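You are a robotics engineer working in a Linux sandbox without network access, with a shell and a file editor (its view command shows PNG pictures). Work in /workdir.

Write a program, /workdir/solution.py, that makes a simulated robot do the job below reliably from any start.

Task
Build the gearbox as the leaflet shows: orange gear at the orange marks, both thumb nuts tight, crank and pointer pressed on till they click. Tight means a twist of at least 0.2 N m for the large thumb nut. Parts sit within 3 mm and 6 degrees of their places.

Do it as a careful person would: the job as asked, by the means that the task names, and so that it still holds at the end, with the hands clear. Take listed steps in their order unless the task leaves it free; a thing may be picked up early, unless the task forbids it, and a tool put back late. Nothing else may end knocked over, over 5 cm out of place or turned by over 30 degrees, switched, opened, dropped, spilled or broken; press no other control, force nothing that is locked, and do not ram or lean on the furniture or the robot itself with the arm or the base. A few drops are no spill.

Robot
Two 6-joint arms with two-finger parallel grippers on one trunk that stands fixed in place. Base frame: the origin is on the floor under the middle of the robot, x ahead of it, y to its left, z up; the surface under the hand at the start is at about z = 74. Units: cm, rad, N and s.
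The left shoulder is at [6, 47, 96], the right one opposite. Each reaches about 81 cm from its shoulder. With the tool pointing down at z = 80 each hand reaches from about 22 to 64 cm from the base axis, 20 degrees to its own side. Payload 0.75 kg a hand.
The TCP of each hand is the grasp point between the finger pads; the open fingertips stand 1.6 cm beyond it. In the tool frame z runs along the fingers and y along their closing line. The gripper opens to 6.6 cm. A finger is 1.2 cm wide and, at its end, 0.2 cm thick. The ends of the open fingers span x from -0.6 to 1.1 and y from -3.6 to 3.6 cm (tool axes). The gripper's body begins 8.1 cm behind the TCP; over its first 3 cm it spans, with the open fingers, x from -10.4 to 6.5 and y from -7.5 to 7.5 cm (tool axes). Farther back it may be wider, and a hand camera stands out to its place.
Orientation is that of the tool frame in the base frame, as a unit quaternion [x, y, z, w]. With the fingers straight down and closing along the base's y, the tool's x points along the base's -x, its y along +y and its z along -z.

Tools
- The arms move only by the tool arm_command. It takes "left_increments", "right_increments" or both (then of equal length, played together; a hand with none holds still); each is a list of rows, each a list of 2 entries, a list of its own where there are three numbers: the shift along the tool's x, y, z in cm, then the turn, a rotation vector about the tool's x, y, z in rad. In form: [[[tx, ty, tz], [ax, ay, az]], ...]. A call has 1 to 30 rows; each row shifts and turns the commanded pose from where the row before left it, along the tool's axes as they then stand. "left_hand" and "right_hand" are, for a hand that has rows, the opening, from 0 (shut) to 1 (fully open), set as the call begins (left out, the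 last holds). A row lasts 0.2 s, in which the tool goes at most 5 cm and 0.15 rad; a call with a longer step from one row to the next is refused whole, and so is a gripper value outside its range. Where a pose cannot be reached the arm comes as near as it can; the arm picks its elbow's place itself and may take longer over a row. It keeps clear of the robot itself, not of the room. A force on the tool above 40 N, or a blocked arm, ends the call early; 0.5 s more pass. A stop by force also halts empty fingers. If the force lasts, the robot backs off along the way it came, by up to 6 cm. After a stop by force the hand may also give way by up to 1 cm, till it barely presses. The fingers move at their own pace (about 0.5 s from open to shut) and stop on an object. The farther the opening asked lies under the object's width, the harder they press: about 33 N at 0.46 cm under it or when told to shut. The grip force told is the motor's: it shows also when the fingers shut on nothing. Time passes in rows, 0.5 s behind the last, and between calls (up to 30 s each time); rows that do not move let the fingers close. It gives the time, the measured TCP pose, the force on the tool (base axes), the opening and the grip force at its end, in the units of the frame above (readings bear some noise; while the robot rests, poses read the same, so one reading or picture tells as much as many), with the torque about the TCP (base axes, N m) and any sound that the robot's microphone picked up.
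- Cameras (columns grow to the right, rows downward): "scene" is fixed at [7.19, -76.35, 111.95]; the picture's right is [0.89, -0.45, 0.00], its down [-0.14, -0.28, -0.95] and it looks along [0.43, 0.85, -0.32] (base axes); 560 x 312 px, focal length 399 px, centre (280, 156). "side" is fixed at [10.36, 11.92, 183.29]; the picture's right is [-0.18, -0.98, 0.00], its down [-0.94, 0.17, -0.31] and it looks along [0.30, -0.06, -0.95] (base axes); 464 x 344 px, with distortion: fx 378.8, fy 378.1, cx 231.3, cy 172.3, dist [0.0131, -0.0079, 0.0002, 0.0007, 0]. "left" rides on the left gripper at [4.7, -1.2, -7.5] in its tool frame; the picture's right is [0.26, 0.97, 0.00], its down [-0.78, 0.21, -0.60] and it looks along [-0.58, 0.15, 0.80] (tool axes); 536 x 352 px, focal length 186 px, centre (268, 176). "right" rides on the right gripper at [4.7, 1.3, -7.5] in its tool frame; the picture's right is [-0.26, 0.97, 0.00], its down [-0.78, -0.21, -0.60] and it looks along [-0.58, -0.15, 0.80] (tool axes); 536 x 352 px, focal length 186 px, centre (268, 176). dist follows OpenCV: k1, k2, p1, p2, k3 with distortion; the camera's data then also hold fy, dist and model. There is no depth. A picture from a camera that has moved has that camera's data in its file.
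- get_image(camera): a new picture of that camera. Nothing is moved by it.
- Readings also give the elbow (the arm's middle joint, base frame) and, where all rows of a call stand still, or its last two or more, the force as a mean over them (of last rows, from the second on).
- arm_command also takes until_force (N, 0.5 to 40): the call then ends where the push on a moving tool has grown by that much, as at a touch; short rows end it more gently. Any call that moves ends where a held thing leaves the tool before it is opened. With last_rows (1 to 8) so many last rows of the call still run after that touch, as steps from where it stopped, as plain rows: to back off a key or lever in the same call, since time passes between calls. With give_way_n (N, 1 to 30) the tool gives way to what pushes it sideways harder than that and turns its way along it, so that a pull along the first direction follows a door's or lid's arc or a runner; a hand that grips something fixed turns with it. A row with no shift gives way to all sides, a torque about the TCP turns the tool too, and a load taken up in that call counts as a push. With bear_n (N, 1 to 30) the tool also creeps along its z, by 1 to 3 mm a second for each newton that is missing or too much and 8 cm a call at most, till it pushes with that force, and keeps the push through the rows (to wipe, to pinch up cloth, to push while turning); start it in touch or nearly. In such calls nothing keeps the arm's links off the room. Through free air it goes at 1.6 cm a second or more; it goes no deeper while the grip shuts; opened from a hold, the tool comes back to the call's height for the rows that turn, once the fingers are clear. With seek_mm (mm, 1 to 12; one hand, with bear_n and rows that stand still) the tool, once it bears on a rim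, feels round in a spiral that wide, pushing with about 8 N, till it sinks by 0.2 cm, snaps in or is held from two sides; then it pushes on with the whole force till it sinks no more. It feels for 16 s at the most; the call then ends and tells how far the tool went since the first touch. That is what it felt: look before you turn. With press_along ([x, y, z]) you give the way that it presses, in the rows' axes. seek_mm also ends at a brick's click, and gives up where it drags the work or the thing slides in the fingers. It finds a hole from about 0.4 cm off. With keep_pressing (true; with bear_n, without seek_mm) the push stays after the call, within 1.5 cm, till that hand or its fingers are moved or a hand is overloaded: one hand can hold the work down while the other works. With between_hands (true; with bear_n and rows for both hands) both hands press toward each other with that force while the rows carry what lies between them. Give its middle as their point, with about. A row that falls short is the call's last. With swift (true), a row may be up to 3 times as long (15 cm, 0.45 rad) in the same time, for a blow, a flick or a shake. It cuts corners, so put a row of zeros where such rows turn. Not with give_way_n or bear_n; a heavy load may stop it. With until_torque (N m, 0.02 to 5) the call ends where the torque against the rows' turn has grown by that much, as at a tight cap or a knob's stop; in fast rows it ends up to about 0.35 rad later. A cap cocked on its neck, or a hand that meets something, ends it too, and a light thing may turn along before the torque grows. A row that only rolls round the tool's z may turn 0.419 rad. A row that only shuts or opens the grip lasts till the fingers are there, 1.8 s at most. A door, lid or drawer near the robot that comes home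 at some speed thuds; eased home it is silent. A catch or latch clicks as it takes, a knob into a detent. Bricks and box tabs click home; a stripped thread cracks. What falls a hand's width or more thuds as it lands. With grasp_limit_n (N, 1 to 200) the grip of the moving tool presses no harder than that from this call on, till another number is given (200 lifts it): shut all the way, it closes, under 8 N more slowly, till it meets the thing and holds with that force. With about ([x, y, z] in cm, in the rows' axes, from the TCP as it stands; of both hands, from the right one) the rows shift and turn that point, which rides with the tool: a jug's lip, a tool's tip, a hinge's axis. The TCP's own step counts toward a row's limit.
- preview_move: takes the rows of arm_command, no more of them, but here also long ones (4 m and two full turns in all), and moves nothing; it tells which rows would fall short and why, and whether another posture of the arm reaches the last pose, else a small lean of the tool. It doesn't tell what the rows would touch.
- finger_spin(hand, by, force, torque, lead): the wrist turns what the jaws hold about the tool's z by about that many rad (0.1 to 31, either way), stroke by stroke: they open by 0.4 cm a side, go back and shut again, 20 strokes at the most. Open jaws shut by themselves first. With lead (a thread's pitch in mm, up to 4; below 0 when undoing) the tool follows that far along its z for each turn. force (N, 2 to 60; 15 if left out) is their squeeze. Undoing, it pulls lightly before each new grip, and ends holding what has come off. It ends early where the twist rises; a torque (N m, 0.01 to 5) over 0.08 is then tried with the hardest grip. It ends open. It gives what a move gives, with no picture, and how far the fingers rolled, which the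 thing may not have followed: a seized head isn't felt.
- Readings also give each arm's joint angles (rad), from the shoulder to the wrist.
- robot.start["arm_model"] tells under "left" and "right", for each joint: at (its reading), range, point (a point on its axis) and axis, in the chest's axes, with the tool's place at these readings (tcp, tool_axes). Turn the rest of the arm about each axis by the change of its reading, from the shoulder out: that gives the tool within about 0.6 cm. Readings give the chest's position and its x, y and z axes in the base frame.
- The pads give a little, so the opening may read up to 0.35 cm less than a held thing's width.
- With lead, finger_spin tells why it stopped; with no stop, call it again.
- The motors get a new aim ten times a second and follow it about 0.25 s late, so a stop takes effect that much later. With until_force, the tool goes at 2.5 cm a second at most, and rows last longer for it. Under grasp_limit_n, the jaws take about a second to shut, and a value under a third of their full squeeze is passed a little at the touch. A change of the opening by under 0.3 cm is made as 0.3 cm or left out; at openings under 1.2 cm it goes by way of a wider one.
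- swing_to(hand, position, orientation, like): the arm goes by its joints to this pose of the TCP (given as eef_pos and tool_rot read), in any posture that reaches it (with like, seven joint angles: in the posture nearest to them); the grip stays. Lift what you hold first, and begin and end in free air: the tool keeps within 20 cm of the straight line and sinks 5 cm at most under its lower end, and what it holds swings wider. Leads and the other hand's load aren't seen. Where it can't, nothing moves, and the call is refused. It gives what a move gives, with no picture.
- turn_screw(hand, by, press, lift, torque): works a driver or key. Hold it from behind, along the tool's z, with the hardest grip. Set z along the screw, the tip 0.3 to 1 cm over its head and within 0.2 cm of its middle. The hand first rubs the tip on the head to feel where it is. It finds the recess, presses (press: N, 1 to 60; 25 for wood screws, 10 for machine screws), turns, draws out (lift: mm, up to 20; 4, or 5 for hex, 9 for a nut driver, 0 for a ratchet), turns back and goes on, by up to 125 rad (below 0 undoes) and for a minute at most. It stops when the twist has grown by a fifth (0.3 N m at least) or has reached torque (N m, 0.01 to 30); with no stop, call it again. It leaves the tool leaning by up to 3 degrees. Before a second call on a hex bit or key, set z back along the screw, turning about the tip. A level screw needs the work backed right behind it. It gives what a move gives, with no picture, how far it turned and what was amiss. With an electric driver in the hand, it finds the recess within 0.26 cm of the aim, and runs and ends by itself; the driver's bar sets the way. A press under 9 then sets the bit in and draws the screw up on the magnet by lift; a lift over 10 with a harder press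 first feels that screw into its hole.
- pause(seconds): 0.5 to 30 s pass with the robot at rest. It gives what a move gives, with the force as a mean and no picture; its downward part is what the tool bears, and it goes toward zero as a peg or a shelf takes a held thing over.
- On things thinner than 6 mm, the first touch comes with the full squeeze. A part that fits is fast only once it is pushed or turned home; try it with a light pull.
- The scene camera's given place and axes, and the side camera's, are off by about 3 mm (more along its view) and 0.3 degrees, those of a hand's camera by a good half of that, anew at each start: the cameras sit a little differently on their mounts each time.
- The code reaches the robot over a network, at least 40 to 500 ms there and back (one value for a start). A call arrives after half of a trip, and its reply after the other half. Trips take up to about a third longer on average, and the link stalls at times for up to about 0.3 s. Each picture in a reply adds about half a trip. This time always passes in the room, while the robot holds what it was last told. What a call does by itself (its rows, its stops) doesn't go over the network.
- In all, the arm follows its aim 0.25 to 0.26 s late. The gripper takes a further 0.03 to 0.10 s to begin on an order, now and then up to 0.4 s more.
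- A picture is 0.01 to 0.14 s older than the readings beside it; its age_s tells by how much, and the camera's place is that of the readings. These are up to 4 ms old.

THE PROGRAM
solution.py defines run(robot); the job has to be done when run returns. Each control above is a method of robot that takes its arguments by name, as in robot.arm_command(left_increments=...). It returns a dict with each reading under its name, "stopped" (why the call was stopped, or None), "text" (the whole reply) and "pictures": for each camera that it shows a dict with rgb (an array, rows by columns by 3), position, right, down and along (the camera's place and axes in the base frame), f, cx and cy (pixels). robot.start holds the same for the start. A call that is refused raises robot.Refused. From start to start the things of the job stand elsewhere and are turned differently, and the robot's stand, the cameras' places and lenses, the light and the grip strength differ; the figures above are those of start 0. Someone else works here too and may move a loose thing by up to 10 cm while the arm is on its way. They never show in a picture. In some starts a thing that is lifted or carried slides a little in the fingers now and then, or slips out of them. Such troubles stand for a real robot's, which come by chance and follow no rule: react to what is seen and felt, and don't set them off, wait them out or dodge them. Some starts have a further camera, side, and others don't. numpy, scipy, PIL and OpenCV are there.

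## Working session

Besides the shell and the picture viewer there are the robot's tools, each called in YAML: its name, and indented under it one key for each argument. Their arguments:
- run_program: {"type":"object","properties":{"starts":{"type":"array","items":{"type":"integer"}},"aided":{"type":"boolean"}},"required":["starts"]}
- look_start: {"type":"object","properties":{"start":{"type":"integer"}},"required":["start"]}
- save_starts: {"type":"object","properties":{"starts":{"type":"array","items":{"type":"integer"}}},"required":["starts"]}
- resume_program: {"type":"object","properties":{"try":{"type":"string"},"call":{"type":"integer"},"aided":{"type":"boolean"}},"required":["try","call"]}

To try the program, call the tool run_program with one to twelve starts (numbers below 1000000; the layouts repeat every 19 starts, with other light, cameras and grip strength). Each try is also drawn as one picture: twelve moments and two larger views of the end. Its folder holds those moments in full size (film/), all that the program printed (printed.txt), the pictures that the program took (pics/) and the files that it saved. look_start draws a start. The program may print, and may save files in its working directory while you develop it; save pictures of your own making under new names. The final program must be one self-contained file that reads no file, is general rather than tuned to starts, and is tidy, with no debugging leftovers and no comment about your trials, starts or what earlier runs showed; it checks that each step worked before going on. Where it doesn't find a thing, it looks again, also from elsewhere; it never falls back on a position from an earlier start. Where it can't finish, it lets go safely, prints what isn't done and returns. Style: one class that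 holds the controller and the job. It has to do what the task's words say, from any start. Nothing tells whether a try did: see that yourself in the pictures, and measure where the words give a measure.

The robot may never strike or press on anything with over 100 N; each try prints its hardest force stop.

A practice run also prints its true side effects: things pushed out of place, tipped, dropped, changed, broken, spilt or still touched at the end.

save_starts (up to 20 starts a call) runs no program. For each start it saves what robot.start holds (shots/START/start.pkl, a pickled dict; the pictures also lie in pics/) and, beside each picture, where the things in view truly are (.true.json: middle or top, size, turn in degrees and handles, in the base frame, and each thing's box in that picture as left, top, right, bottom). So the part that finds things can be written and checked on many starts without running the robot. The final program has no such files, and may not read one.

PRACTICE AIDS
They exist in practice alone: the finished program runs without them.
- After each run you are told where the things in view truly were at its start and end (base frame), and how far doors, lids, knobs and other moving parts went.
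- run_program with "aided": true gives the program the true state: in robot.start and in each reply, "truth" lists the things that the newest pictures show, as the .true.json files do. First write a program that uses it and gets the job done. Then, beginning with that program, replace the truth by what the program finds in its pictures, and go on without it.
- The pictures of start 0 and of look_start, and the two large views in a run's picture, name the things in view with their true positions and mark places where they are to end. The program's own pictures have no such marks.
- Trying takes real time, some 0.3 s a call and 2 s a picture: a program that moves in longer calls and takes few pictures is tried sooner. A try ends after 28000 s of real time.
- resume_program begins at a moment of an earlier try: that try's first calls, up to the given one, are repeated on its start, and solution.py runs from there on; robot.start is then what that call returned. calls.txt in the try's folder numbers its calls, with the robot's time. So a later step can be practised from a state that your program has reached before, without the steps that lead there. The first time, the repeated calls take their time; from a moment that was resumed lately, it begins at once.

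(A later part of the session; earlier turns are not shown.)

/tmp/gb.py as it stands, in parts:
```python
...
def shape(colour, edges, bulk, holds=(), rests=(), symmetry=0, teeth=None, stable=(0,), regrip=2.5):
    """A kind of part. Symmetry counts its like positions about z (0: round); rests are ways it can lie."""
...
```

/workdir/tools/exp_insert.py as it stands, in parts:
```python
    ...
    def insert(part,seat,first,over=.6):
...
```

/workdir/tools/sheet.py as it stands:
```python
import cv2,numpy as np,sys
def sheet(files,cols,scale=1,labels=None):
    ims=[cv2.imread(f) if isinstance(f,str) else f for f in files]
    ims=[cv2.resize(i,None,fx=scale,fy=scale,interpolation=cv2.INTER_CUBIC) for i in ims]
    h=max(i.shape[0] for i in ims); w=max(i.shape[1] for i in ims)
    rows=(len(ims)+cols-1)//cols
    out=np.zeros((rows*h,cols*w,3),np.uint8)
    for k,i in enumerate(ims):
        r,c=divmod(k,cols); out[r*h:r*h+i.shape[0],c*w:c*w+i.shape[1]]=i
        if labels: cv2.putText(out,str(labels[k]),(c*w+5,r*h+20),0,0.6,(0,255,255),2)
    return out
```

```bash
cd /workdir && grep -v '  move\|  look' runs/011_start5/log.txt | cut -c1-200
```

```text
[15 35s] PLAN bearing right cost 3.26 tilt 29.0
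[28 52s] in hand [-0.043 -0.004  0.1  ] [0.01  0.002] 2.48
[36 63s] ABOVE bearing in base [-5.97  0.01  2.44] axis [-0.001  0.002] | est [46.3   7.27 76.85] | true ([46.3, 7.4, 76.8], 0, [76.4, 77.2])
[40 67s] LOWER False
[41 67s] DOWN bearing in base [-5.98  0.04  1.96] axis [ 0.027 -0.012] | est [46.32  7.27 76.37] | true ([46.3, 7.4, 76.3], 2, [75.9, 76.8])
[44 69s] LEFT bearing in base [-5.94  0.01  1.76] axis [ 0.081 -0.037] | est [46.28  7.21 76.16] | true ([46.3, 7.4, 76.1], 5, [75.6, 76.7])
[51 77s] PRESSED 0.77 bearing in base [-5.96  0.03  1.69] axis [ 0.047 -0.032] | est [46.29  7.24 76.1 ] | true ([46.3, 7.4, 76.1], 3, [75.6, 76.6])
[51 77s] PLAN bearing right cost 2.16 tilt 22.0
[62 93s] in hand [ 0.008 -0.017  0.071] [-0.001  0.   ] 2.45
[73 106s] ABOVE bearing in base [-1.86 -0.11  2.55] axis [-0.004  0.004] | est [46.05  3.16 76.96] | true ([46.1, 3.2, 77.0], 1, [76.5, 77.4])
[76 110s] LOWER True
[77 110s] DOWN bearing in base [-2.03  0.07  1.97] axis [ 0.006 -0.   ] | est [46.24  3.32 76.37] | true ([46.2, 3.4, 76.4], 0, [76.0, 76.8])
[80 112s] LEFT bearing in base [-2.01  0.04  1.94] axis [ 0.033 -0.002] | est [46.21  3.29 76.35] | true ([46.2, 3.4, 76.3], 2, [75.9, 76.8])
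[87 120s] PRESSED 0.88 bearing in base [-1.98  0.05  1.82] axis [ 0.13  -0.054] | est [46.19  3.23 76.22] | true ([46.2, 3.3, 76.2], 8, [75.5, 76.8])
[87 120s] PLAN bearing right cost 1.52 tilt 15.0
[96 131s] in hand [ 0.046 -0.006  0.047] [-0.002 -0.003] 2.48
[104 140s] ABOVE bearing in base [ 2.04 -0.05  2.43] axis [-0.002  0.002] | est [46.02 -0.75 76.84] | true ([46.1, -0.6, 76.8], 0, [76.4, 77.2])
[108 145s] LOWER False
[109 145s] DOWN bearing in base [2.07 0.   1.99] axis [ 0.009 -0.037] | est [46.05 -0.79 76.4 ] | true ([46.1, -0.6, 76.3], 2, [75.9, 76.8])
[112 147s] LEFT bearing in base [ 2.06 -0.03  1.83] axis [ 0.02  -0.032] | est [46.03 -0.78 76.24] | true ([46.1, -0.6, 76.1], 2, [75.7, 76.6])
[119 155s] PRESSED 0.78 bearing in base [ 2.07 -0.02  1.75] axis [ 0.026 -0.012] | est [46.04 -0.79 76.16] | true ([46.1, -0.6, 76.1], 1, [75.6, 76.5])
[119 155s] PLAN bearing right cost 4.04 tilt 29.0
[128 167s] in hand [-0.106 -0.013 -0.001] [ 0.008 -0.002] 2.45
[132 174s] ABOVE bearing in base [6.01 0.   2.6 ] axis [ 0.004 -0.006] | est [45.97 -4.73 77.01] | true ([46.0, -4.6, 77.0], 1, [76.5, 77.4])
[136 179s] LOWER False
[137 179s] DOWN bearing in base [6.06 0.04 1.98] axis [-0.003 -0.011] | est [46.   -4.77 76.39] | true ([46.1, -4.6, 76.3], 1, [75.9, 76.8])
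[140 181s] LEFT bearing in base [6.08 0.07 1.96] axis [-0.01  -0.011] | est [46.03 -4.79 76.37] | true ([46.1, -4.6, 76.3], 1, [75.9, 76.8])
[148 189s] PRESSED 0.85 bearing in base [6.06 0.01 1.77] axis [ 0.008 -0.085] | est [45.94 -4.77 76.18] | true ([46.0, -4.6, 76.1], 5, [75.6, 76.6])
[148 189s] SAVED bearings
[148 189s] PLAN orange gear left cost 0.12 tilt 8.0
[161 210s] in hand [ 0.074 -0.043 -0.01 ] [0.001 0.007] 0.84
[167 218s] ABOVE orange gear in base [-6.04  0.04  2.98] axis [ 0.003 -0.002] | est [46.29  7.31 81.64] | true ([46.4, 7.4, 81.5], 1, [76.9, 86.2])
[169 220s] ENTER True
[170 220s] ENTER orange gear in base [-5.94 -0.04  2.07] axis [-0.006 -0.002] | est [46.21  7.26 80.73] | true ([46.3, 7.4, 80.6], 1, [75.9, 85.3])
[175 231s] LOWER False
[176 231s] DOWN orange gear in base [-5.95 -0.04  1.24] axis [ 0.005 -0.003] | est [46.2   7.21 79.9 ] | true ([46.3, 7.3, 79.7], 1, [75.0, 84.4])
[179 234s] LEFT orange gear in base [-6.12 -0.36  0.86] axis [0.052 0.031] | est [46.03  7.17 79.51] | true ([46.2, 7.2, 79.7], 2, [75.0, 84.4])
[179 234s] PLAN blue gear left cost 0.36 tilt 8.0
[188 245s] in hand [-0.129 -0.03   0.113] [0.018 0.002] 0.84
[197 256s] ABOVE blue gear in base [-1.98  0.05  3.03] axis [-0.003 -0.002] | est [46.21  3.27 80.88] | true ([46.3, 3.4, 80.8], 0, [77.0, 84.7])
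[199 258s] ENTER True
[200 258s] ENTER blue gear in base [-1.89 -0.01  1.96] axis [-0.01 -0.01] | est [46.12  3.21 79.82] | true ([46.2, 3.3, 79.8], 1, [75.9, 83.6])
[203 267s] LOWER False
[204 267s] DOWN blue gear in base [-1.92 -0.02  1.76] axis [0.02  0.014] | est [46.2   3.12 79.62] | true ([46.3, 3.3, 79.5], 2, [75.6, 83.5])
[207 270s] LEFT blue gear in base [-2.13 -0.41  1.22] axis [0.029 0.03 ] | est [45.88  3.31 79.07] | true ([46.1, 3.1, 79.0], 6, [74.8, 83.2])
[207 270s] PLAN yellow gear left cost 0.78 tilt 15.0
[216 282s] in hand [ 0.041 -0.022  0.038] [0.008 0.002] 0.81
[226 294s] ABOVE yellow gear in base [2.52 0.42 3.55] axis [-0.019 -0.014] | est [46.43 -1.18 81.41] | true ([45.7, -0.3, 81.6], 18, [76.7, 86.6])
[229 298s] ENTER False
[230 298s] ENTER yellow gear in base [2.33 0.22 3.55] axis [-0.011 -0.011] | est [46.25 -1.02 81.4 ] | true ([45.5, -0.1, 81.6], 18, [76.7, 86.6])
[233 307s] LOWER False
[234 307s] DOWN yellow gear in base [2.26 0.04 3.46] axis [-0.005 -0.   ] | est [46.12 -0.97 81.32] | true ([45.3, -0.1, 81.6], 19, [76.6, 86.6])
[237 310s] LEFT yellow gear in base [ 1.96 -0.26  2.55] axis [0.006 0.011] | est [45.87 -0.7  80.4 ] | true ([46.2, -1.2, 79.0], 46, [73.4, 84.7])
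[237 310s] PLAN green gear left cost 2.04 tilt 22.0
[249 325s] in hand [-0.102  0.142 -0.011] [ 0.004 -0.006] 0.0
[260 339s] ABOVE green gear in base [6.   0.05 2.76] axis [-0.001 -0.001] | est [46.03 -4.72 81.41] | true ([34.9, 41.0, 76.5], 118, [70.7, 82.4])
[261 340s] ENTER True
[262 340s] ENTER green gear in base [ 5.82 -0.05  2.01] axis [0.003 0.002] | est [45.94 -4.55 80.66] | true ([34.9, 41.0, 76.5], 118, [70.7, 82.4])
[264 343s] LOWER True
[265 343s] DOWN green gear in base [ 5.97 -0.06  1.17] axis [0.001 0.001] | est [45.92 -4.69 79.83] | true ([34.9, 41.0, 76.5], 118, [70.7, 82.4])
[268 346s] LEFT green gear in base [ 5.97 -0.06  1.17] axis [0.001 0.   ] | est [45.92 -4.7  79.83] | true ([34.9, 41.0, 76.5], 118, [70.7, 82.4])
[268 346s] SAVED gears
[268 346s] PLAN sleeve left cost 0.42 tilt 15.0
[277 357s] in hand [ 0.03  -0.051  0.074] [0.011 0.015] 1.46
[285 366s] ABOVE sleeve in base [-10.16   0.02  10.34] axis [-0.001  0.001] | est [46.43 11.44 86.85] | true ([46.4, 11.6, 86.8], 1, [84.3, 89.3])
[288 369s] ENTER True
[292 375s] LOWER True
[295 378s] LEFT sleeve in base [-10.2   -0.     2.15] axis [-0. -0.] | est [46.4  11.47 78.66] | true ([46.5, 11.6, 78.6], 0, [76.1, 81.1])
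[295 378s] PLAN sleeve right cost 0.15 tilt 8.0
[305 395s] in hand [0.065 0.01  0.07 ] [-0.002 -0.002] 1.49
[309 400s] ABOVE sleeve in base [10.14 -0.01 10.27] axis [ 0.007 -0.002] | est [45.83 -8.9  86.77] | true ([46.0, -8.7, 86.6], 2, [84.1, 89.1])
[313 405s] ENTER True
[317 410s] LOWER True
[320 414s] LEFT sleeve in base [10.2   0.    2.15] axis [-0.  0.] | est [45.84 -8.94 78.65] | true ([45.9, -8.8, 78.6], 0, [76.1, 81.1])
[320 414s]  orange gear in base [-6.17 -0.42  1.01] axis [0.059 0.034] | est [46.02  7.16 79.66] | true ([46.2, 7.2, 79.7], 2, [75.0, 84.4])
[320 414s]  blue gear in base [-2.16 -0.17  1.24] axis [ 0.059 -0.047] | est [45.82  3.2  79.09] | true ([46.0, 3.3, 78.9], 4, [74.8, 83.1])
[320 414s]  yellow gear in base [2.28 0.18 2.5 ] axis [-0.024 -0.035] | est [46.11 -0.93 80.35] | true ([46.2, -1.1, 79.0], 46, [73.3, 84.7])
[320 414s]  green gear in base [ 5.98 -0.03  1.12] axis [-0.002  0.002] | est [45.94 -4.71 79.77] | true ([34.9, 41.0, 76.5], 118, [70.7, 82.4])
[320 414s] SAVED sleeves
[320 414s] PLAN bridge right cost 1.6 tilt 22.0
[329 425s] in hand [-0.042 -0.02  -0.004] [-0.003  0.006] 3.56
[340 453s] ABOVE bridge in base [ 7.67 -5.14 11.09] axis [ 0.01  -0.004] | est [40.74 -6.28 85.59] | true ([40.9, -6.1, 85.5], 0, [85.0, 86.1])
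[344 472s] LOWER 2.9 True
[345 472s] DOWN bridge in base [ 7.83 -5.13  9.25] axis [-0.005  0.005] | est [40.75 -6.43 83.75] | true ([40.9, -6.3, 83.7], 1, [83.0, 84.4])
[345 472s] LOWER 2.3 True
[346 472s] DOWN bridge in base [ 7.81 -5.14  9.27] axis [-0.004  0.005] | est [40.74 -6.42 83.77] | true ([40.9, -6.3, 83.7], 1, [83.0, 84.4])
[350 492s] LOWER 1.3 True
[351 492s] DOWN bridge in base [ 7.72 -5.1   7.71] axis [-0.008 -0.   ] | est [40.78 -6.33 82.21] | true ([41.0, -6.2, 82.2], 1, [81.4, 82.9])
[353 501s] LOWER 0.1 True
[354 501s] DOWN bridge in base [ 7.49 -4.93  7.16] axis [-0.003 -0.004] | est [40.96 -6.1  81.66] | true ([41.1, -6.0, 81.6], 1, [80.9, 82.3])
[357 505s] LEFT bridge in base [ 7.49 -4.93  6.85] axis [-0.002 -0.003] | est [40.95 -6.1  81.35] | true ([36.9, -5.7, 74.5], 180, [74.0, 75.0])
[357 505s]  orange gear in base [-6.17 -0.42  1.01] axis [0.059 0.034] | est [46.01  7.14 79.66] | true ([46.2, 7.2, 79.7], 2, [75.0, 84.4])
[357 505s]  blue gear in base [-2.16 -0.17  1.24] axis [ 0.059 -0.047] | est [45.8   3.18 79.09] | true ([46.0, 3.3, 78.9], 4, [74.8, 83.1])
[357 505s]  yellow gear in base [2.28 0.19 2.5 ] axis [-0.025 -0.037] | est [46.08 -0.95 80.35] | true ([45.6, -1.7, 79.0], 46, [73.8, 84.3])
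[357 505s]  green gear in base [ 5.97 -0.02  1.11] axis [-0.002  0.003] | est [45.92 -4.72 79.77] | true ([34.9, 41.0, 76.5], 118, [70.7, 82.4])
[357 505s] SAVED bridge
[357 505s] PLAN bearing right cost 2.5 tilt 29.0
[371 527s] in hand [ 0.018 -0.022 -0.022] [0.004 0.001] 2.45
[381 537s] ABOVE bearing in base [-5.48 -0.25 10.54] axis [-0.004  0.003] | est [46.01  6.73 84.95] | true ([46.1, 6.9, 84.9], 0, [84.5, 85.3])
[385 542s] THREAD False
[389 546s] LOWER False
[390 546s] DOWN bearing in base [-6.02  0.05  9.93] axis [ 0.008 -0.005] | est [46.31  7.25 84.33] | true ([46.4, 7.4, 84.3], 0, [83.8, 84.7])
[393 549s] LEFT bearing in base [-5.57 -0.2   8.95] axis [-0.016  0.008] | est [46.06  6.82 83.35] | true ([46.3, 7.2, 84.3], 2, [83.8, 84.7])
[403 562s] PRESSED 1.67 bearing in base [-5.57 -0.2   8.95] axis [-0.015  0.008] | est [46.06  6.81 83.35] | true ([47.0, 7.2, 85.7], 7, [85.1, 86.3])
[403 562s]  orange gear in base [-6.04 -0.28  1.02] axis [0.039 0.035] | est [46.14  7.1  79.67] | true ([46.7, 7.3, 81.3], 4, [76.5, 86.1])
[403 562s] PLAN bearing right cost 1.76 tilt 22.0
[414 576s] in hand [ 0.034 -0.012  0.004] [-0.002 -0.003] 2.45
[424 587s] ABOVE bearing in base [-1.64 -0.62  8.8 ] axis [-0.007  0.001] | est [45.51  2.9  83.2 ] | true ([45.6, 3.0, 83.2], 1, [82.7, 83.6])
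[427 591s] THREAD True
[431 595s] LOWER False
[432 595s] DOWN bearing in base [-2.22 -0.02  8.28] axis [-0.065  0.066] | est [46.16  3.48 82.68] | true ([46.2, 3.6, 82.6], 6, [82.1, 83.2])
[435 598s] LEFT bearing in base [-1.7  -0.2   7.29] axis [-0.084  0.078] | est [45.97  2.98 81.69] | true ([46.1, 3.5, 82.6], 4, [82.1, 83.2])
[445 609s] PRESSED 1.20 bearing in base [-2.07  0.01  8.11] axis [0.059 0.004] | est [46.16  3.28 82.51] | true ([46.3, 3.5, 82.5], 8, [81.9, 83.2])
[445 609s]  blue gear in base [-1.99 -0.02  1.22] axis [ 0.023 -0.064] | est [45.88  3.14 79.06] | true ([46.3, 3.5, 78.9], 1, [75.0, 82.8])
[445 609s] PLAN bearing right cost 0.76 tilt 15.0
[458 625s] in hand [ 0.021 -0.028 -0.069] [-0.002 -0.002] 2.48
[468 636s] ABOVE bearing in base [ 2.2  -0.29  8.88] axis [-0.007  0.003] | est [45.74 -0.96 83.29] | true ([45.9, -0.8, 83.2], 1, [82.8, 83.7])
[469 638s] THREAD True
[471 639s] LOWER True
[472 639s] DOWN bearing in base [ 1.97 -0.09  7.69] axis [-0.002 -0.001] | est [45.94 -0.73 82.09] | true ([46.0, -0.6, 82.0], 1, [81.6, 82.5])
[475 641s] LEFT bearing in base [ 1.96 -0.01  7.65] axis [ 0.001 -0.001] | est [46.03 -0.72 82.05] | true ([46.3, 3.5, 82.5], 8, [81.9, 83.2])
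[482 649s] PRESSED -1.20 bearing in base [ 1.96 -0.01  7.65] axis [ 0.001 -0.001] | est [46.03 -0.72 82.05] | true ([46.3, 3.5, 82.5], 8, [81.9, 83.2])
[482 649s]  yellow gear in base [2.29 0.19 2.51] axis [-0.024 -0.037] | est [46.08 -0.97 80.36] | true ([46.3, -1.3, 79.0], 46, [73.3, 84.7])
[482 649s] PLAN bearing right cost 0.13 tilt 8.0
[493 662s] in hand [ 0.017 -0.004  0.037] [ 0.006 -0.006] 2.45
[501 671s] ABOVE bearing in base [ 5.99  0.   10.69] axis [-0.001 -0.   ] | est [45.92 -4.75 85.09] | true ([46.1, -4.6, 85.0], 0, [84.6, 85.4])
[503 673s] THREAD True
[508 678s] LOWER True
[509 678s] DOWN bearing in base [5.94 0.11 7.84] axis [-0.003  0.003] | est [46.03 -4.71 82.25] | true ([46.1, -4.5, 82.2], 0, [81.8, 82.6])
[512 681s] LEFT bearing in base [5.92 0.07 7.82] axis [-0.001  0.006] | est [45.99 -4.69 82.23] | true ([46.1, -4.5, 82.2], 0, [81.8, 82.6])
[519 688s] PRESSED -0.37 bearing in base [5.92 0.07 7.82] axis [-0.001  0.006] | est [45.99 -4.69 82.23] | true ([46.1, -4.5, 82.2], 0, [81.8, 82.6])
[519 688s]  green gear in base [5.97 0.01 1.09] axis [-0.001  0.002] | est [45.93 -4.73 79.75] | true ([34.9, 41.0, 76.5], 118, [70.7, 82.4])
[519 688s] SAVED upper
```

View /workdir/runs/011_start5/film.png

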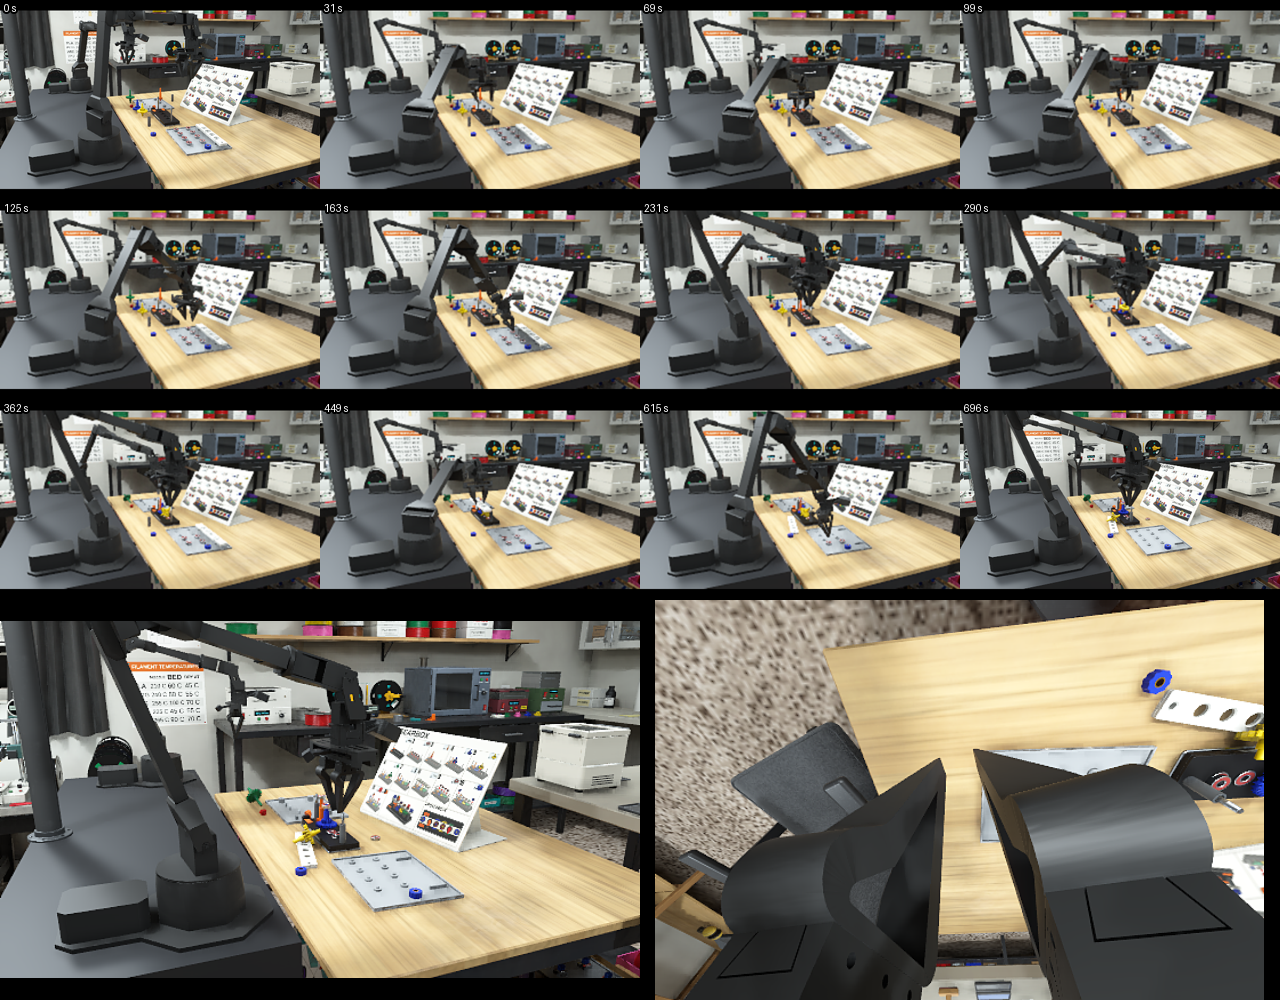

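```bash
cd /workdir && awk -F'[[ ]' '($2>=207&&$2<=250)||($2>=320&&$2<=346)' runs/011_start5/log.txt | cut -c1-170
```

```text
[207 270s]   look l oran:0.6 blue:0.3
[207 270s] LEFT blue gear in base [-2.13 -0.41  1.22] axis [0.029 0.03 ] | est [45.88  3.31 79.07] | true ([46.1, 3.1, 79.0], 6, [74.8, 83.2])
[207 270s] PLAN yellow gear left cost 0.78 tilt 15.0
[208 275s]   move l n=20 err [-0.6 -0.7 -1. ] F [ 0. -1.  0.] push 0.0 
[209 275s]   look l yell:0.7
[210 277s]   move l n=6 err [-0.5 -0.2 -1.6] F [ 0. -1.  2.] push 0.0 
[211 277s]   look l 
[212 278s]   move l n=3 err [0.  0.8 0.4] F [ 0. -1.  2.] push 0.0 
[213 278s]   look l 
[215 282s]   move l n=7 err [-0.2  0.3 -0.7] F [ 0. -1. -3.] push 0.0 part [ -7.94 -10.33   2.38] [ 0. -0.]
[216 282s]   look l yell:0.8
[216 282s] in hand [ 0.041 -0.022  0.038] [0.008 0.002] 0.81
[217 288s]   move l n=29 err [ 5.4 -3.7 12.3] F [-0. -1.  8.] push 0.0 part [2.45 0.68 5.27] [-0.02 -0.02]
[218 288s]   look l oran:0.5 blue:0.5 yell:0.0
[219 290s]   move l n=5 err [ 2.9 -3.8  6.7] F [ 4. -4.  8.] push 0.0 part [2.51 0.44 3.58] [-0.02 -0.02]
[220 290s]   look l oran:0.5 blue:0.3 yell:0.0
[221 291s]   move l n=3 err [ 2.7 -3.7  6.6] F [ 4. -5.  8.] push 0.0 part [2.47 0.42 3.56] [-0.01 -0.02]
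[222 291s]   look l oran:0.6 blue:0.3 yell:0.0
[223 293s]   move l n=3 err [ 1.9 -2.8  6.6] F [-0. -0.  4.] push 0.0 part [2.36 0.3  3.57] [-0.01 -0.01]
[224 293s]   look l oran:0.5 blue:0.2 yell:0.0
[225 294s]   move l n=3 err [ 2.8 -3.6  6.3] F [ 3. -4.  8.] push 0.0 part [2.5  0.4  3.55] [-0.02 -0.01]
[226 294s]   look l oran:0.5 blue:0.2 yell:0.0
[226 294s] ABOVE yellow gear in base [2.52 0.42 3.55] axis [-0.019 -0.014] | est [46.43 -1.18 81.41] | true ([45.7, -0.3, 81.6], 18, [76.7, 86.6])
[227 296s]   move l n=4 err [ 1.4 -2.1  4.5] F [ 1. -1.  5.] push 0.0 part [2.26 0.21 3.55] [-0.01 -0.01]
[228 297s]   move l n=4 err [ 1.6 -2.4  4.5] F [ 0. -1.  9.] push 1.5 part [2.34 0.25 3.56] [-0.01 -0.01]
[229 298s]   move l n=4 err [ 1.2 -2.3  4.2] F [ 5. -5. 10.] push 3.0 part [2.3  0.22 3.54] [-0.01 -0.01]
[229 298s] ENTER False
[230 298s]   look l oran:0.5 blue:0.2 yell:0.0
[230 298s] ENTER yellow gear in base [2.33 0.22 3.55] axis [-0.011 -0.011] | est [46.25 -1.02 81.4 ] | true ([45.5, -0.1, 81.6], 18, [76.7, 86.6])
[231 300s]   move l n=4 err [ 1.1 -2.6  4.5] F [ 2. -2.  8.] push 0.0 part [2.35 0.2  3.55] [-0.01 -0.01]
[232 303s]   move l n=11 err [-0.9 -5.   3.7] F [ 3. -5.  9.] push 1.5 part [2.58 0.02 3.48] [-0.01 -0.01]
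[233 307s]   move l n=21 err [ 0.6 -2.5  4.7] F [-1.  0.  6.] push 3.0 part [2.3  0.06 3.53] [-0.01 -0.  ]
[233 307s] LOWER False
[234 307s]   look l oran:0.5 blue:0.4 yell:0.0
[234 307s] DOWN yellow gear in base [2.26 0.04 3.46] axis [-0.005 -0.   ] | est [46.12 -0.97 81.32] | true ([45.3, -0.1, 81.6], 19, [76.6, 86.6])
[236 310s]   move l n=6 err [-0.3 -0.7  0.8] F [ 0.  0. -2.] push 0.0 
[237 310s]   look l base:0.7 oran:0.5 blue:0.2 yell:0.1
[237 310s] LEFT yellow gear in base [ 1.96 -0.26  2.55] axis [0.006 0.011] | est [45.87 -0.7  80.4 ] | true ([46.2, -1.2, 79.0], 46, [73.4, 84.7])
[237 310s] PLAN green gear left cost 2.04 tilt 22.0
[238 316s]   move l n=27 err [-0.9  1.7 -1.7] F [ 0. -1.  1.] push 0.0 
[239 316s]   look l gree:0.0
[240 318s]   move l n=6 err [-0.5 -0.  -1.9] F [0. 0. 1.] push 0.0 
[241 318s]   look l gree:0.0
[242 320s]   move l n=3 err [ 0.2  0.6 -1.1] F [ 0. -0.  2.] push 0.0 
[243 320s]   move l n=2 err [-0.3  1.  -1. ] F [ 0. -0. -2.] push 0.0 
[244 322s]   move l n=2 err [-0.7  1.3 -0.5] F [-0.  1. -1.] push 0.0 
[245 322s]   move l n=2 err [ 0.4 -0.7 -0.3] F [ 0. -1. -1.] push 0.0 
[246 322s]   look l gree:0.0
[248 325s]   move l n=7 err [-0.1  0.4 -1. ] F [-1.  1. -1.] push 0.0 part [-36.33 -10.93   2.4 ] [0. 0.]
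[249 325s]   look l gree:0.0
[249 325s] in hand [-0.102  0.142 -0.011] [ 0.004 -0.006] 0.0
[320 414s]   look r gree:0.0 slee:0.0
[320 414s] LEFT sleeve in base [10.2   0.    2.15] axis [-0.  0.] | est [45.84 -8.94 78.65] | true ([45.9, -8.8, 78.6], 0, [76.1, 81.1])
[320 414s]  orange gear in base [-6.17 -0.42  1.01] axis [0.059 0.034] | est [46.02  7.16 79.66] | true ([46.2, 7.2, 79.7], 2, [75.0, 84.4])
[320 414s]  blue gear in base [-2.16 -0.17  1.24] axis [ 0.059 -0.047] | est [45.82  3.2  79.09] | true ([46.0, 3.3, 78.9], 4, [74.8, 83.1])
[320 414s]  yellow gear in base [2.28 0.18 2.5 ] axis [-0.024 -0.035] | est [46.11 -0.93 80.35] | true ([46.2, -1.1, 79.0], 46, [73.3, 84.7])
[320 414s]  green gear in base [ 5.98 -0.03  1.12] axis [-0.002  0.002] | est [45.94 -4.71 79.77] | true ([34.9, 41.0, 76.5], 118, [70.7, 82.4])
[320 414s] SAVED sleeves
[320 414s] PLAN bridge right cost 1.6 tilt 22.0
[321 419s]   move r n=21 err [-1.5 -2.7 -1. ] F [ 0. -1.  2.] push 0.0 
[322 419s]   look r 
[323 420s]   move r n=6 err [ 0.7  0.2 -1.2] F [-4. -1.  1.] push 0.0 
[324 420s]   look r 
[325 422s]   move r n=3 err [-0.2  0.5  0.6] F [1. 0. 2.] push 0.0 
[326 422s]   look r 
[328 425s]   move r n=7 err [ 0.5 -0.4 -1.8] F [-0. -1. -2.] push 0.0 part [30.21 11.02  3.6 ] [-0.  0.]
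[329 425s]   look r brid:1.0
[329 425s] in hand [-0.042 -0.02  -0.004] [-0.003  0.006] 3.56
[331 437s]   move r n=46 err [-0.3 -0.3 -1. ] F [-4. -6. -1.] push 0.0 part [ 8.12 -5.33 11.7 ] [-0. -0.]
[332 437s]   look r gree:0.0 brid:1.0
[333 441s]   move r n=17 err [-0.7  0.7 -1.1] F [-4. -6. -1.] push 0.0 part [ 7.71 -5.34 10.59] [ 0. -0.]
[334 441s]   look r yell:0.1 gree:0.0 brid:1.0
[335 445s]   move r n=17 err [ 2.3 -0.4  3.9] F [ 3.  4. -1.] push 0.0 part [ 7.8  -5.02 11.09] [ 0.01 -0.01]
[336 445s]   look r gree:0.0 brid:1.0
[337 449s]   move r n=17 err [-0.6  0.8 -1.5] F [-1. -2. -0.] push 0.0 part [ 7.69 -5.3  10.55] [ 0. -0.]
[338 449s]   look r yell:0.1 gree:0.0 brid:1.0
[339 453s]   move r n=17 err [1.2 0.8 3.9] F [ 5.  7. -1.] push 0.0 part [ 7.67 -5.13 11.08] [ 0.01 -0.  ]
[340 453s]   look r yell:0.0 gree:0.0 brid:1.0
[340 453s] ABOVE bridge in base [ 7.67 -5.14 11.09] axis [ 0.01  -0.004] | est [40.74 -6.28 85.59] | true ([40.9, -6.1, 85.5], 0, [85.0, 86.1])
[342 463s]   move r n=42 err [-0.8  0.1 -2. ] F [-3. -5. -1.] push 0.0 part [ 7.75 -5.31 10.44] [-0. -0.]
[344 472s]   move r n=42 err [ 0.4 -1.9 -7.7] F [ 3.  4. -1.] push 0.0 part [ 7.87 -5.14  9.23] [-0.01  0.  ]
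[344 472s] LOWER 2.9 True
[345 472s]   look r yell:0.1 gree:0.0 brid:1.0
[345 472s] DOWN bridge in base [ 7.83 -5.13  9.25] axis [-0.005  0.005] | est [40.75 -6.43 83.75] | true ([40.9, -6.3, 83.7], 1, [83.0, 84.4])
[345 472s] LOWER 2.3 True
[346 472s]   look r yell:0.1 gree:0.0 brid:1.0
[346 472s] DOWN bridge in base [ 7.81 -5.14  9.27] axis [-0.004  0.005] | est [40.74 -6.42 83.77] | true ([40.9, -6.3, 83.7], 1, [83.0, 84.4])
```

```bash
cd /workdir && grep -v '  move\|  look' runs/011_start14/log.txt | cut -c1-180 | grep -v ABOVE
```

```text
[15 36s] PLAN bearing right cost 4.02 tilt 36.0
[25 49s] in hand [ 0.314 -0.136 -0.213] [-0.005  0.009] 0.0
[32 64s] LOWER True
[33 64s] DOWN bearing in base [-6.06  0.02  1.7 ] axis [-0.001 -0.002] | est [44.33  9.67 76.1 ] | true ([45.8, -14.7, 75.3], 0, [74.9, 75.7])
[36 66s] LEFT bearing in base [-5.99  0.05  1.64] axis [-0.004 -0.005] | est [44.37  9.6  76.04] | true ([45.8, -14.7, 75.3], 0, [74.9, 75.7])
[45 76s] PRESSED 0.08 bearing in base [-6.    0.05  1.63] axis [-0.004 -0.004] | est [44.36  9.6  76.03] | true ([45.8, -14.7, 75.3], 0, [74.9, 75.7])
[45 76s] PLAN bearing right cost 2.38 tilt 22.0
[54 88s] in hand [-0.007 -0.072  0.035] [-0.003 -0.003] 2.46
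[67 102s] LOWER True
[68 102s] DOWN bearing in base [-2.    0.04  1.89] axis [-0.004  0.   ] | est [44.51  5.58 76.28] | true ([44.4, 5.5, 76.4], 1, [75.9, 76.8])
[71 106s] LEFT bearing in base [-1.97  0.01  1.91] axis [-0.041  0.014] | est [44.48  5.56 76.31] | true ([44.4, 5.5, 76.3], 2, [75.9, 76.8])
[79 114s] PRESSED 0.96 bearing in base [-1.99  0.01  1.9 ] axis [-0.043  0.016] | est [44.48  5.58 76.3 ] | true ([44.4, 5.5, 76.3], 2, [75.9, 76.8])
[79 114s] PLAN bearing right cost 1.99 tilt 15.0
[88 128s] in hand [-0.068 -0.077  0.117] [ 0.002 -0.   ] 2.48
[101 144s] LOWER False
[102 144s] DOWN bearing in base [1.98 0.03 2.  ] axis [-0.002  0.017] | est [44.71  1.61 76.39] | true ([44.6, 1.6, 76.4], 1, [76.0, 76.8])
[105 146s] LEFT bearing in base [ 2.06 -0.05  1.85] axis [0.083 0.051] | est [44.65  1.49 76.24] | true ([44.7, 1.5, 76.2], 5, [75.6, 76.7])
[114 155s] PRESSED 0.71 bearing in base [ 2.06 -0.04  1.76] axis [ 0.041 -0.021] | est [44.62  1.5  76.15] | true ([44.6, 1.5, 76.1], 3, [75.6, 76.6])
[114 155s] PLAN bearing right cost 3.72 tilt 29.0
[123 169s] in hand [-0.031 -0.091 -0.016] [-0.009 -0.003] 2.46
[132 181s] LOWER True
[133 181s] DOWN bearing in base [6.06 0.05 1.92] axis [0.004 0.006] | est [44.93 -2.47 76.3 ] | true ([44.8, -2.4, 76.4], 1, [75.9, 76.8])
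[136 184s] LEFT bearing in base [6.05 0.03 1.92] axis [-0.005  0.006] | est [44.91 -2.46 76.3 ] | true ([44.8, -2.4, 76.4], 1, [75.9, 76.8])
[143 192s] PRESSED 0.99 bearing in base [6.04 0.02 1.9 ] axis [0.037 0.009] | est [44.9  -2.47 76.27] | true ([44.8, -2.4, 76.3], 3, [75.8, 76.8])
[143 192s] SAVED bearings
[143 192s] PLAN orange gear left cost 0.0 tilt 0.0
[154 210s] in hand [0.097 0.024 0.036] [-0.003 -0.004] 0.85
[160 220s] ENTER True
[161 220s] ENTER orange gear in base [-6.09 -0.04  2.1 ] axis [0.    0.003] | est [44.23  9.64 80.75] | true ([44.3, 9.6, 80.7], 1, [76.0, 85.4])
[164 224s] LOWER True
[165 224s] DOWN orange gear in base [-6.02 -0.03  1.01] axis [-0.004 -0.002] | est [44.22  9.58 79.66] | true ([44.3, 9.6, 79.6], 1, [74.9, 84.2])
[168 227s] LEFT orange gear in base [-6.02 -0.06  1.02] axis [-0.011 -0.015] | est [44.13  9.61 79.67] | true ([44.2, 9.6, 79.4], 0, [74.7, 84.0])
[168 227s] PLAN blue gear left cost 0.12 tilt 8.0
[178 238s] in hand [ 0.027 -0.048 -0.038] [-0.001  0.004] 0.85
[190 252s] ENTER True
[191 252s] ENTER blue gear in base [-1.94 -0.04  1.89] axis [-0.005 -0.002] | est [44.43  5.51 79.73] | true ([44.4, 5.5, 79.7], 0, [75.8, 83.6])
[196 263s] LOWER False
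[197 263s] DOWN blue gear in base [-1.93 -0.05  1.4 ] axis [0.008 0.015] | est [44.49  5.45 79.24] | true ([44.5, 5.4, 79.2], 2, [75.2, 83.2])
[200 267s] LEFT blue gear in base [-1.94 -0.05  1.44] axis [-0.033  0.01 ] | est [44.46  5.62 79.28] | true ([44.5, 5.6, 79.2], 2, [75.2, 83.2])
[200 267s] PLAN yellow gear left cost 0.62 tilt 8.0
[209 280s] in hand [ 0.108  0.046 -0.028] [-0.006 -0.001] 0.85
[210 282s]   !! arm_command stopped in row 6 (left hand): the held thing left the tool; the commanded pose is now the measured one {'stopped in row 6 (left hand)': 'the held thing 
[224 305s] ENTER False
[225 305s] ENTER yellow gear in base [2.26 0.2  4.92] axis [-0.006 -0.003] | est [44.88  1.33 82.75] | true ([28.2, 35.2, 77.8], 0, [74.0, 81.7])
[228 314s] LOWER False
[229 314s] DOWN yellow gear in base [2.2  0.55 5.93] axis [-0.009 -0.011] | est [45.19  1.41 83.76] | true ([28.2, 35.2, 77.8], 0, [74.0, 81.7])
[232 317s] LEFT yellow gear in base [2.03 0.39 6.12] axis [-0.003 -0.006] | est [45.04  1.55 83.95] | true ([28.2, 35.2, 77.8], 0, [74.0, 81.7])
[232 317s] PLAN green gear left cost 2.85 tilt 15.0
[243 332s] in hand [-0.026 -0.081  0.021] [0.006 0.008] 0.85
[256 348s] ENTER True
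[257 348s] ENTER green gear in base [6.03 0.06 2.13] axis [-0.002 -0.003] | est [44.92 -2.46 80.75] | true ([44.8, -2.4, 80.7], 0, [76.1, 85.4])
[262 359s] LOWER False
[263 359s] DOWN green gear in base [5.98 0.08 1.4 ] axis [ 0.01  -0.003] | est [44.94 -2.47 80.03] | true ([44.8, -2.5, 80.0], 1, [75.3, 84.7])
[266 362s] LEFT green gear in base [ 6.05 -0.02  1.19] axis [0.031 0.014] | est [44.91 -2.63 79.81] | true ([44.9, -2.6, 80.0], 3, [75.1, 84.8])
[266 362s] SAVED gears
[266 362s] PLAN sleeve left cost 0.11 tilt 0.0
[275 373s] in hand [ 0.033 -0.044 -0.069] [0.006 0.013] 1.5
[284 384s] ENTER True
[288 390s] LOWER True
[291 394s] LEFT sleeve in base [-10.2    0.     2.15] axis [-0. -0.] | est [44.1  13.73 78.66] | true ([44.1, 13.7, 78.6], 0, [76.1, 81.1])
[291 394s] PLAN sleeve left cost 5.2 tilt 42.0
[300 407s] in hand [-0.001  0.027  0.116] [-0.001 -0.006] 1.47
[313 423s] ENTER True
[317 429s] LOWER True
[320 433s] LEFT sleeve in base [10.19 -0.01  2.15] axis [ 0. -0.] | est [45.05 -6.63 78.61] | true ([45.0, -6.6, 78.6], 0, [76.1, 81.1])
[320 433s]  orange gear in base [-6.04 -0.06  0.75] axis [-0.004 -0.009] | est [44.19  9.59 79.4 ] | true ([44.1, 9.5, 79.4], 2, [74.6, 84.1])
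[320 433s]  blue gear in base [-1.92 -0.04  1.33] axis [-0.034  0.015] | est [44.51  5.6  79.17] | true ([44.5, 5.6, 79.2], 2, [75.1, 83.2])
[320 433s]  yellow gear in base [2.04 0.42 6.12] axis [-0.005 -0.006] | est [45.07  1.54 83.95] | true ([28.2, 35.2, 77.8], 0, [74.0, 81.7])
[320 433s]  green gear in base [ 5.96 -0.04  1.26] axis [0.042 0.018] | est [44.91 -2.6  79.88] | true ([44.9, -2.5, 80.0], 3, [75.1, 84.8])
[320 433s] SAVED sleeves
[320 433s] NO PLAN bridge
```

```bash
cd /workdir && cat > tools/ov.py <<'E'
import sys,cv2,glob,numpy as np
from sheet import sheet
run=glob.glob(f'/workdir/runs/{sys.argv[1]}*')[0]; a=sys.argv[2:]
crop=(236,60,836,460); cols=2; sc=1
while not a[0].isdigit():
    o=a.pop(0)
    if o=='full': crop=None; sc=.6
    elif o=='small': cols=3; sc=.7
    elif o.startswith('c='): crop=tuple(map(int,o[2:].split(',')))
    elif o.startswith('s='): sc=float(o[2:])
    elif o.startswith('n='): cols=int(o[2:])
ims=[cv2.imread(glob.glob(f'{run}/ov/{int(n):04d}*.jpg')[0]) for n in a]
if crop: ims=[i[crop[1]:crop[3],crop[0]:crop[2]] for i in ims]
cv2.imwrite('/workdir/view/a.png',sheet(ims,cols,sc,a))
E
python tools/ov.py 011_start5 full 207 209 216 218 239 249
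```

```text
(no output)
```

View /workdir/view/a.png

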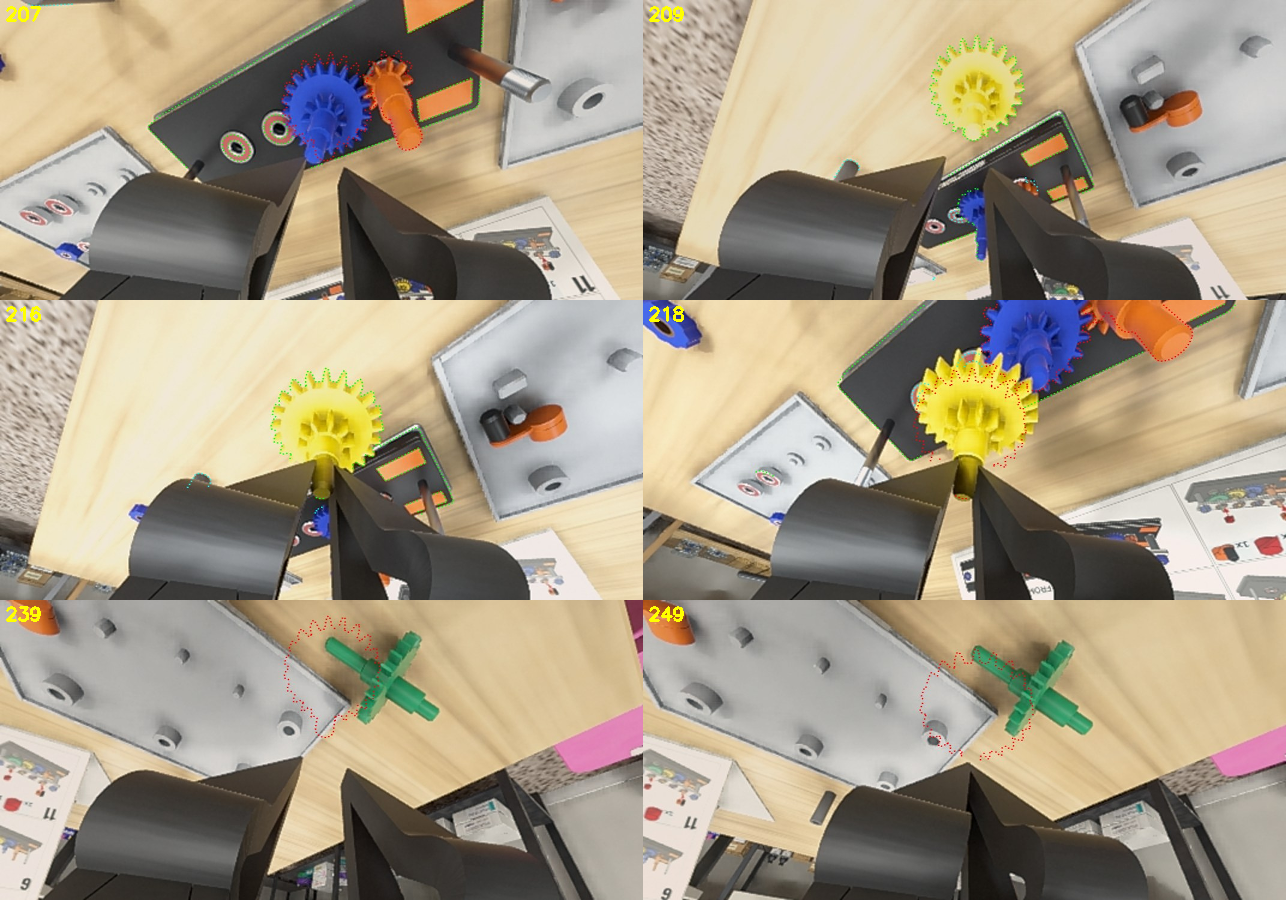

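```bash
cd /workdir && ls runs/011_start5/ov | tr '\n' ' ' | cut -c1-900; echo; grep -n 'gree' runs/011_start5/log.txt | head; ls runs/011_start5/film runs/011_start5/pics | head -30; python tools/ov.py 011_start5 full 8 150 161 181 188 163
```

```text
0008.jpg 0010.jpg 0013.jpg 0015.jpg 0018.jpg 0020.jpg 0025.jpg 0028.jpg 0030.jpg 0032.jpg 0034.jpg 0036.jpg 0041.jpg 0044.jpg 0051.jpg 0054.jpg 0056.jpg 0059.jpg 0062.jpg 0065.jpg 0067.jpg 0069.jpg 0071.jpg 0073.jpg 0077.jpg 0080.jpg 0087.jpg 0089.jpg 0091.jpg 0093.jpg 0096.jpg 0098.jpg 0100.jpg 0102.jpg 0104.jpg 0109.jpg 0112.jpg 0119.jpg 0121.jpg 0123.jpg 0125.jpg 0128.jpg 0130.jpg 0132.jpg 0137.jpg 0140.jpg 0148.jpg 0151.jpg 0153.jpg 0158.jpg 0161.jpg 0163.jpg 0165.jpg 0167.jpg 0170.jpg 0176.jpg 0179.jpg 0181.jpg 0183.jpg 0185.jpg 0188.jpg 0191.jpg 0193.jpg 0195.jpg 0197.jpg 0200.jpg 0204.jpg 0207.jpg 0209.jpg 0211.jpg 0213.jpg 0216.jpg 0218.jpg 0220.jpg 0222.jpg 0224.jpg 0226.jpg 0230.jpg 0234.jpg 0237.jpg 0239.jpg 0241.jpg 0246.jpg 0249.jpg 0252.jpg 0254.jpg 0256.jpg 0258.jpg 0260.jpg 0262.jpg 0265.jpg 0268.jpg 0270.jpg 0272.jpg 0274.jpg 0277.jpg 0279.jpg 0281.jpg 0283.jpg 0285.jpg 

269:[237 310s] PLAN green gear left cost 2.04 tilt 22.0
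271:[239 316s]   look l gree:0.0
273:[241 318s]   look l gree:0.0
278:[246 322s]   look l gree:0.0
280:[249 325s]   look l gree:0.0
283:[252 334s]   look l yell:0.0 gree:0.0
285:[254 335s]   look l blue:0.7 yell:0.0 gree:0.0
287:[256 336s]   look l blue:0.6 yell:0.0 gree:0.0
289:[258 338s]   look l blue:0.7 yell:0.0 gree:0.0
291:[260 339s]   look l blue:0.7 yell:0.0 gree:0.0
runs/011_start5/film:
00_0s.png
01_31s.png
02_69s.png
03_99s.png
04_125s.png
05_163s.png
06_231s.png
07_290s.png
08_362s.png
09_449s.png
10_615s.png
11_696s.png

runs/011_start5/pics:
000_left.json
000_left.png
000_right.json
000_right.png
000_scene.json
000_scene.png
000_side.json
000_side.png
004_left.json
004_left.png
007_right.json
007_right.png
010_left.json
010_left.png
012_left.jsonTraceback (most recent call last):
  File "/workdir/tools/ov.py", line 12, in <module>
    ims=[cv2.imread(glob.glob(f'{run}/ov/{int(n):04d}*.jpg')[0]) for n in a]
                    ~~~~~~~~~~~~~~~~~~~~~~~~~~~~~~~~~~~~~~~~^^^
IndexError: list index out of range
```

View /workdir/view/a.png

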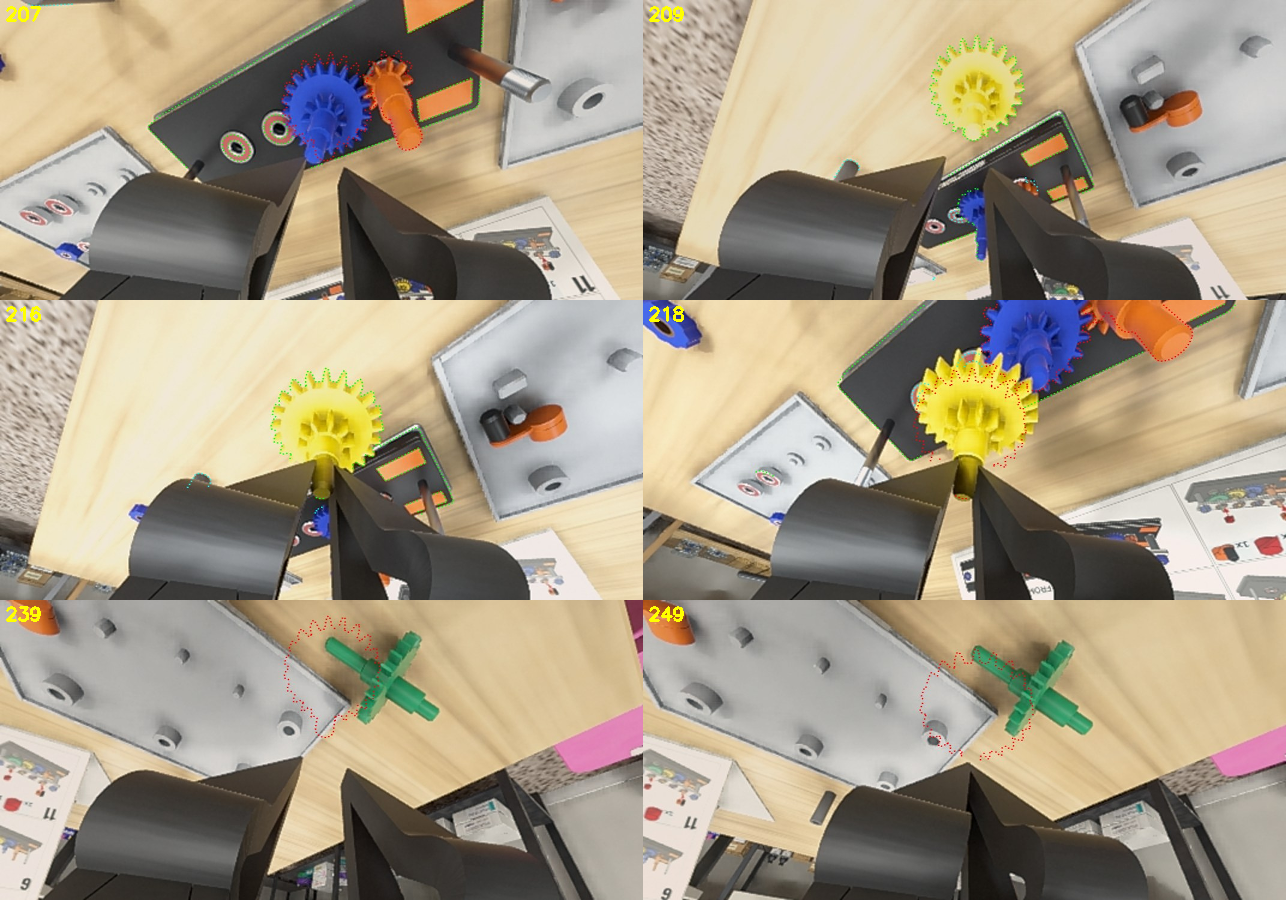

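```bash
cd /workdir && python -c "
import sys; sys.path.insert(0,'tools')
import cv2,glob
from sheet import sheet
f=sorted(glob.glob('runs/011_start5/film/*'))[:9]
ims=[cv2.imread(x) for x in f]; print(ims[0].shape)
h,w=ims[0].shape[:2]
cv2.imwrite('view/a.png',sheet([i[int(h*.42):int(h*.7),int(w*.33):int(w*.6)] for i in ims],3,2.4,[x[-10:] for x in f]))"
```

```text
(400, 640, 3)
```

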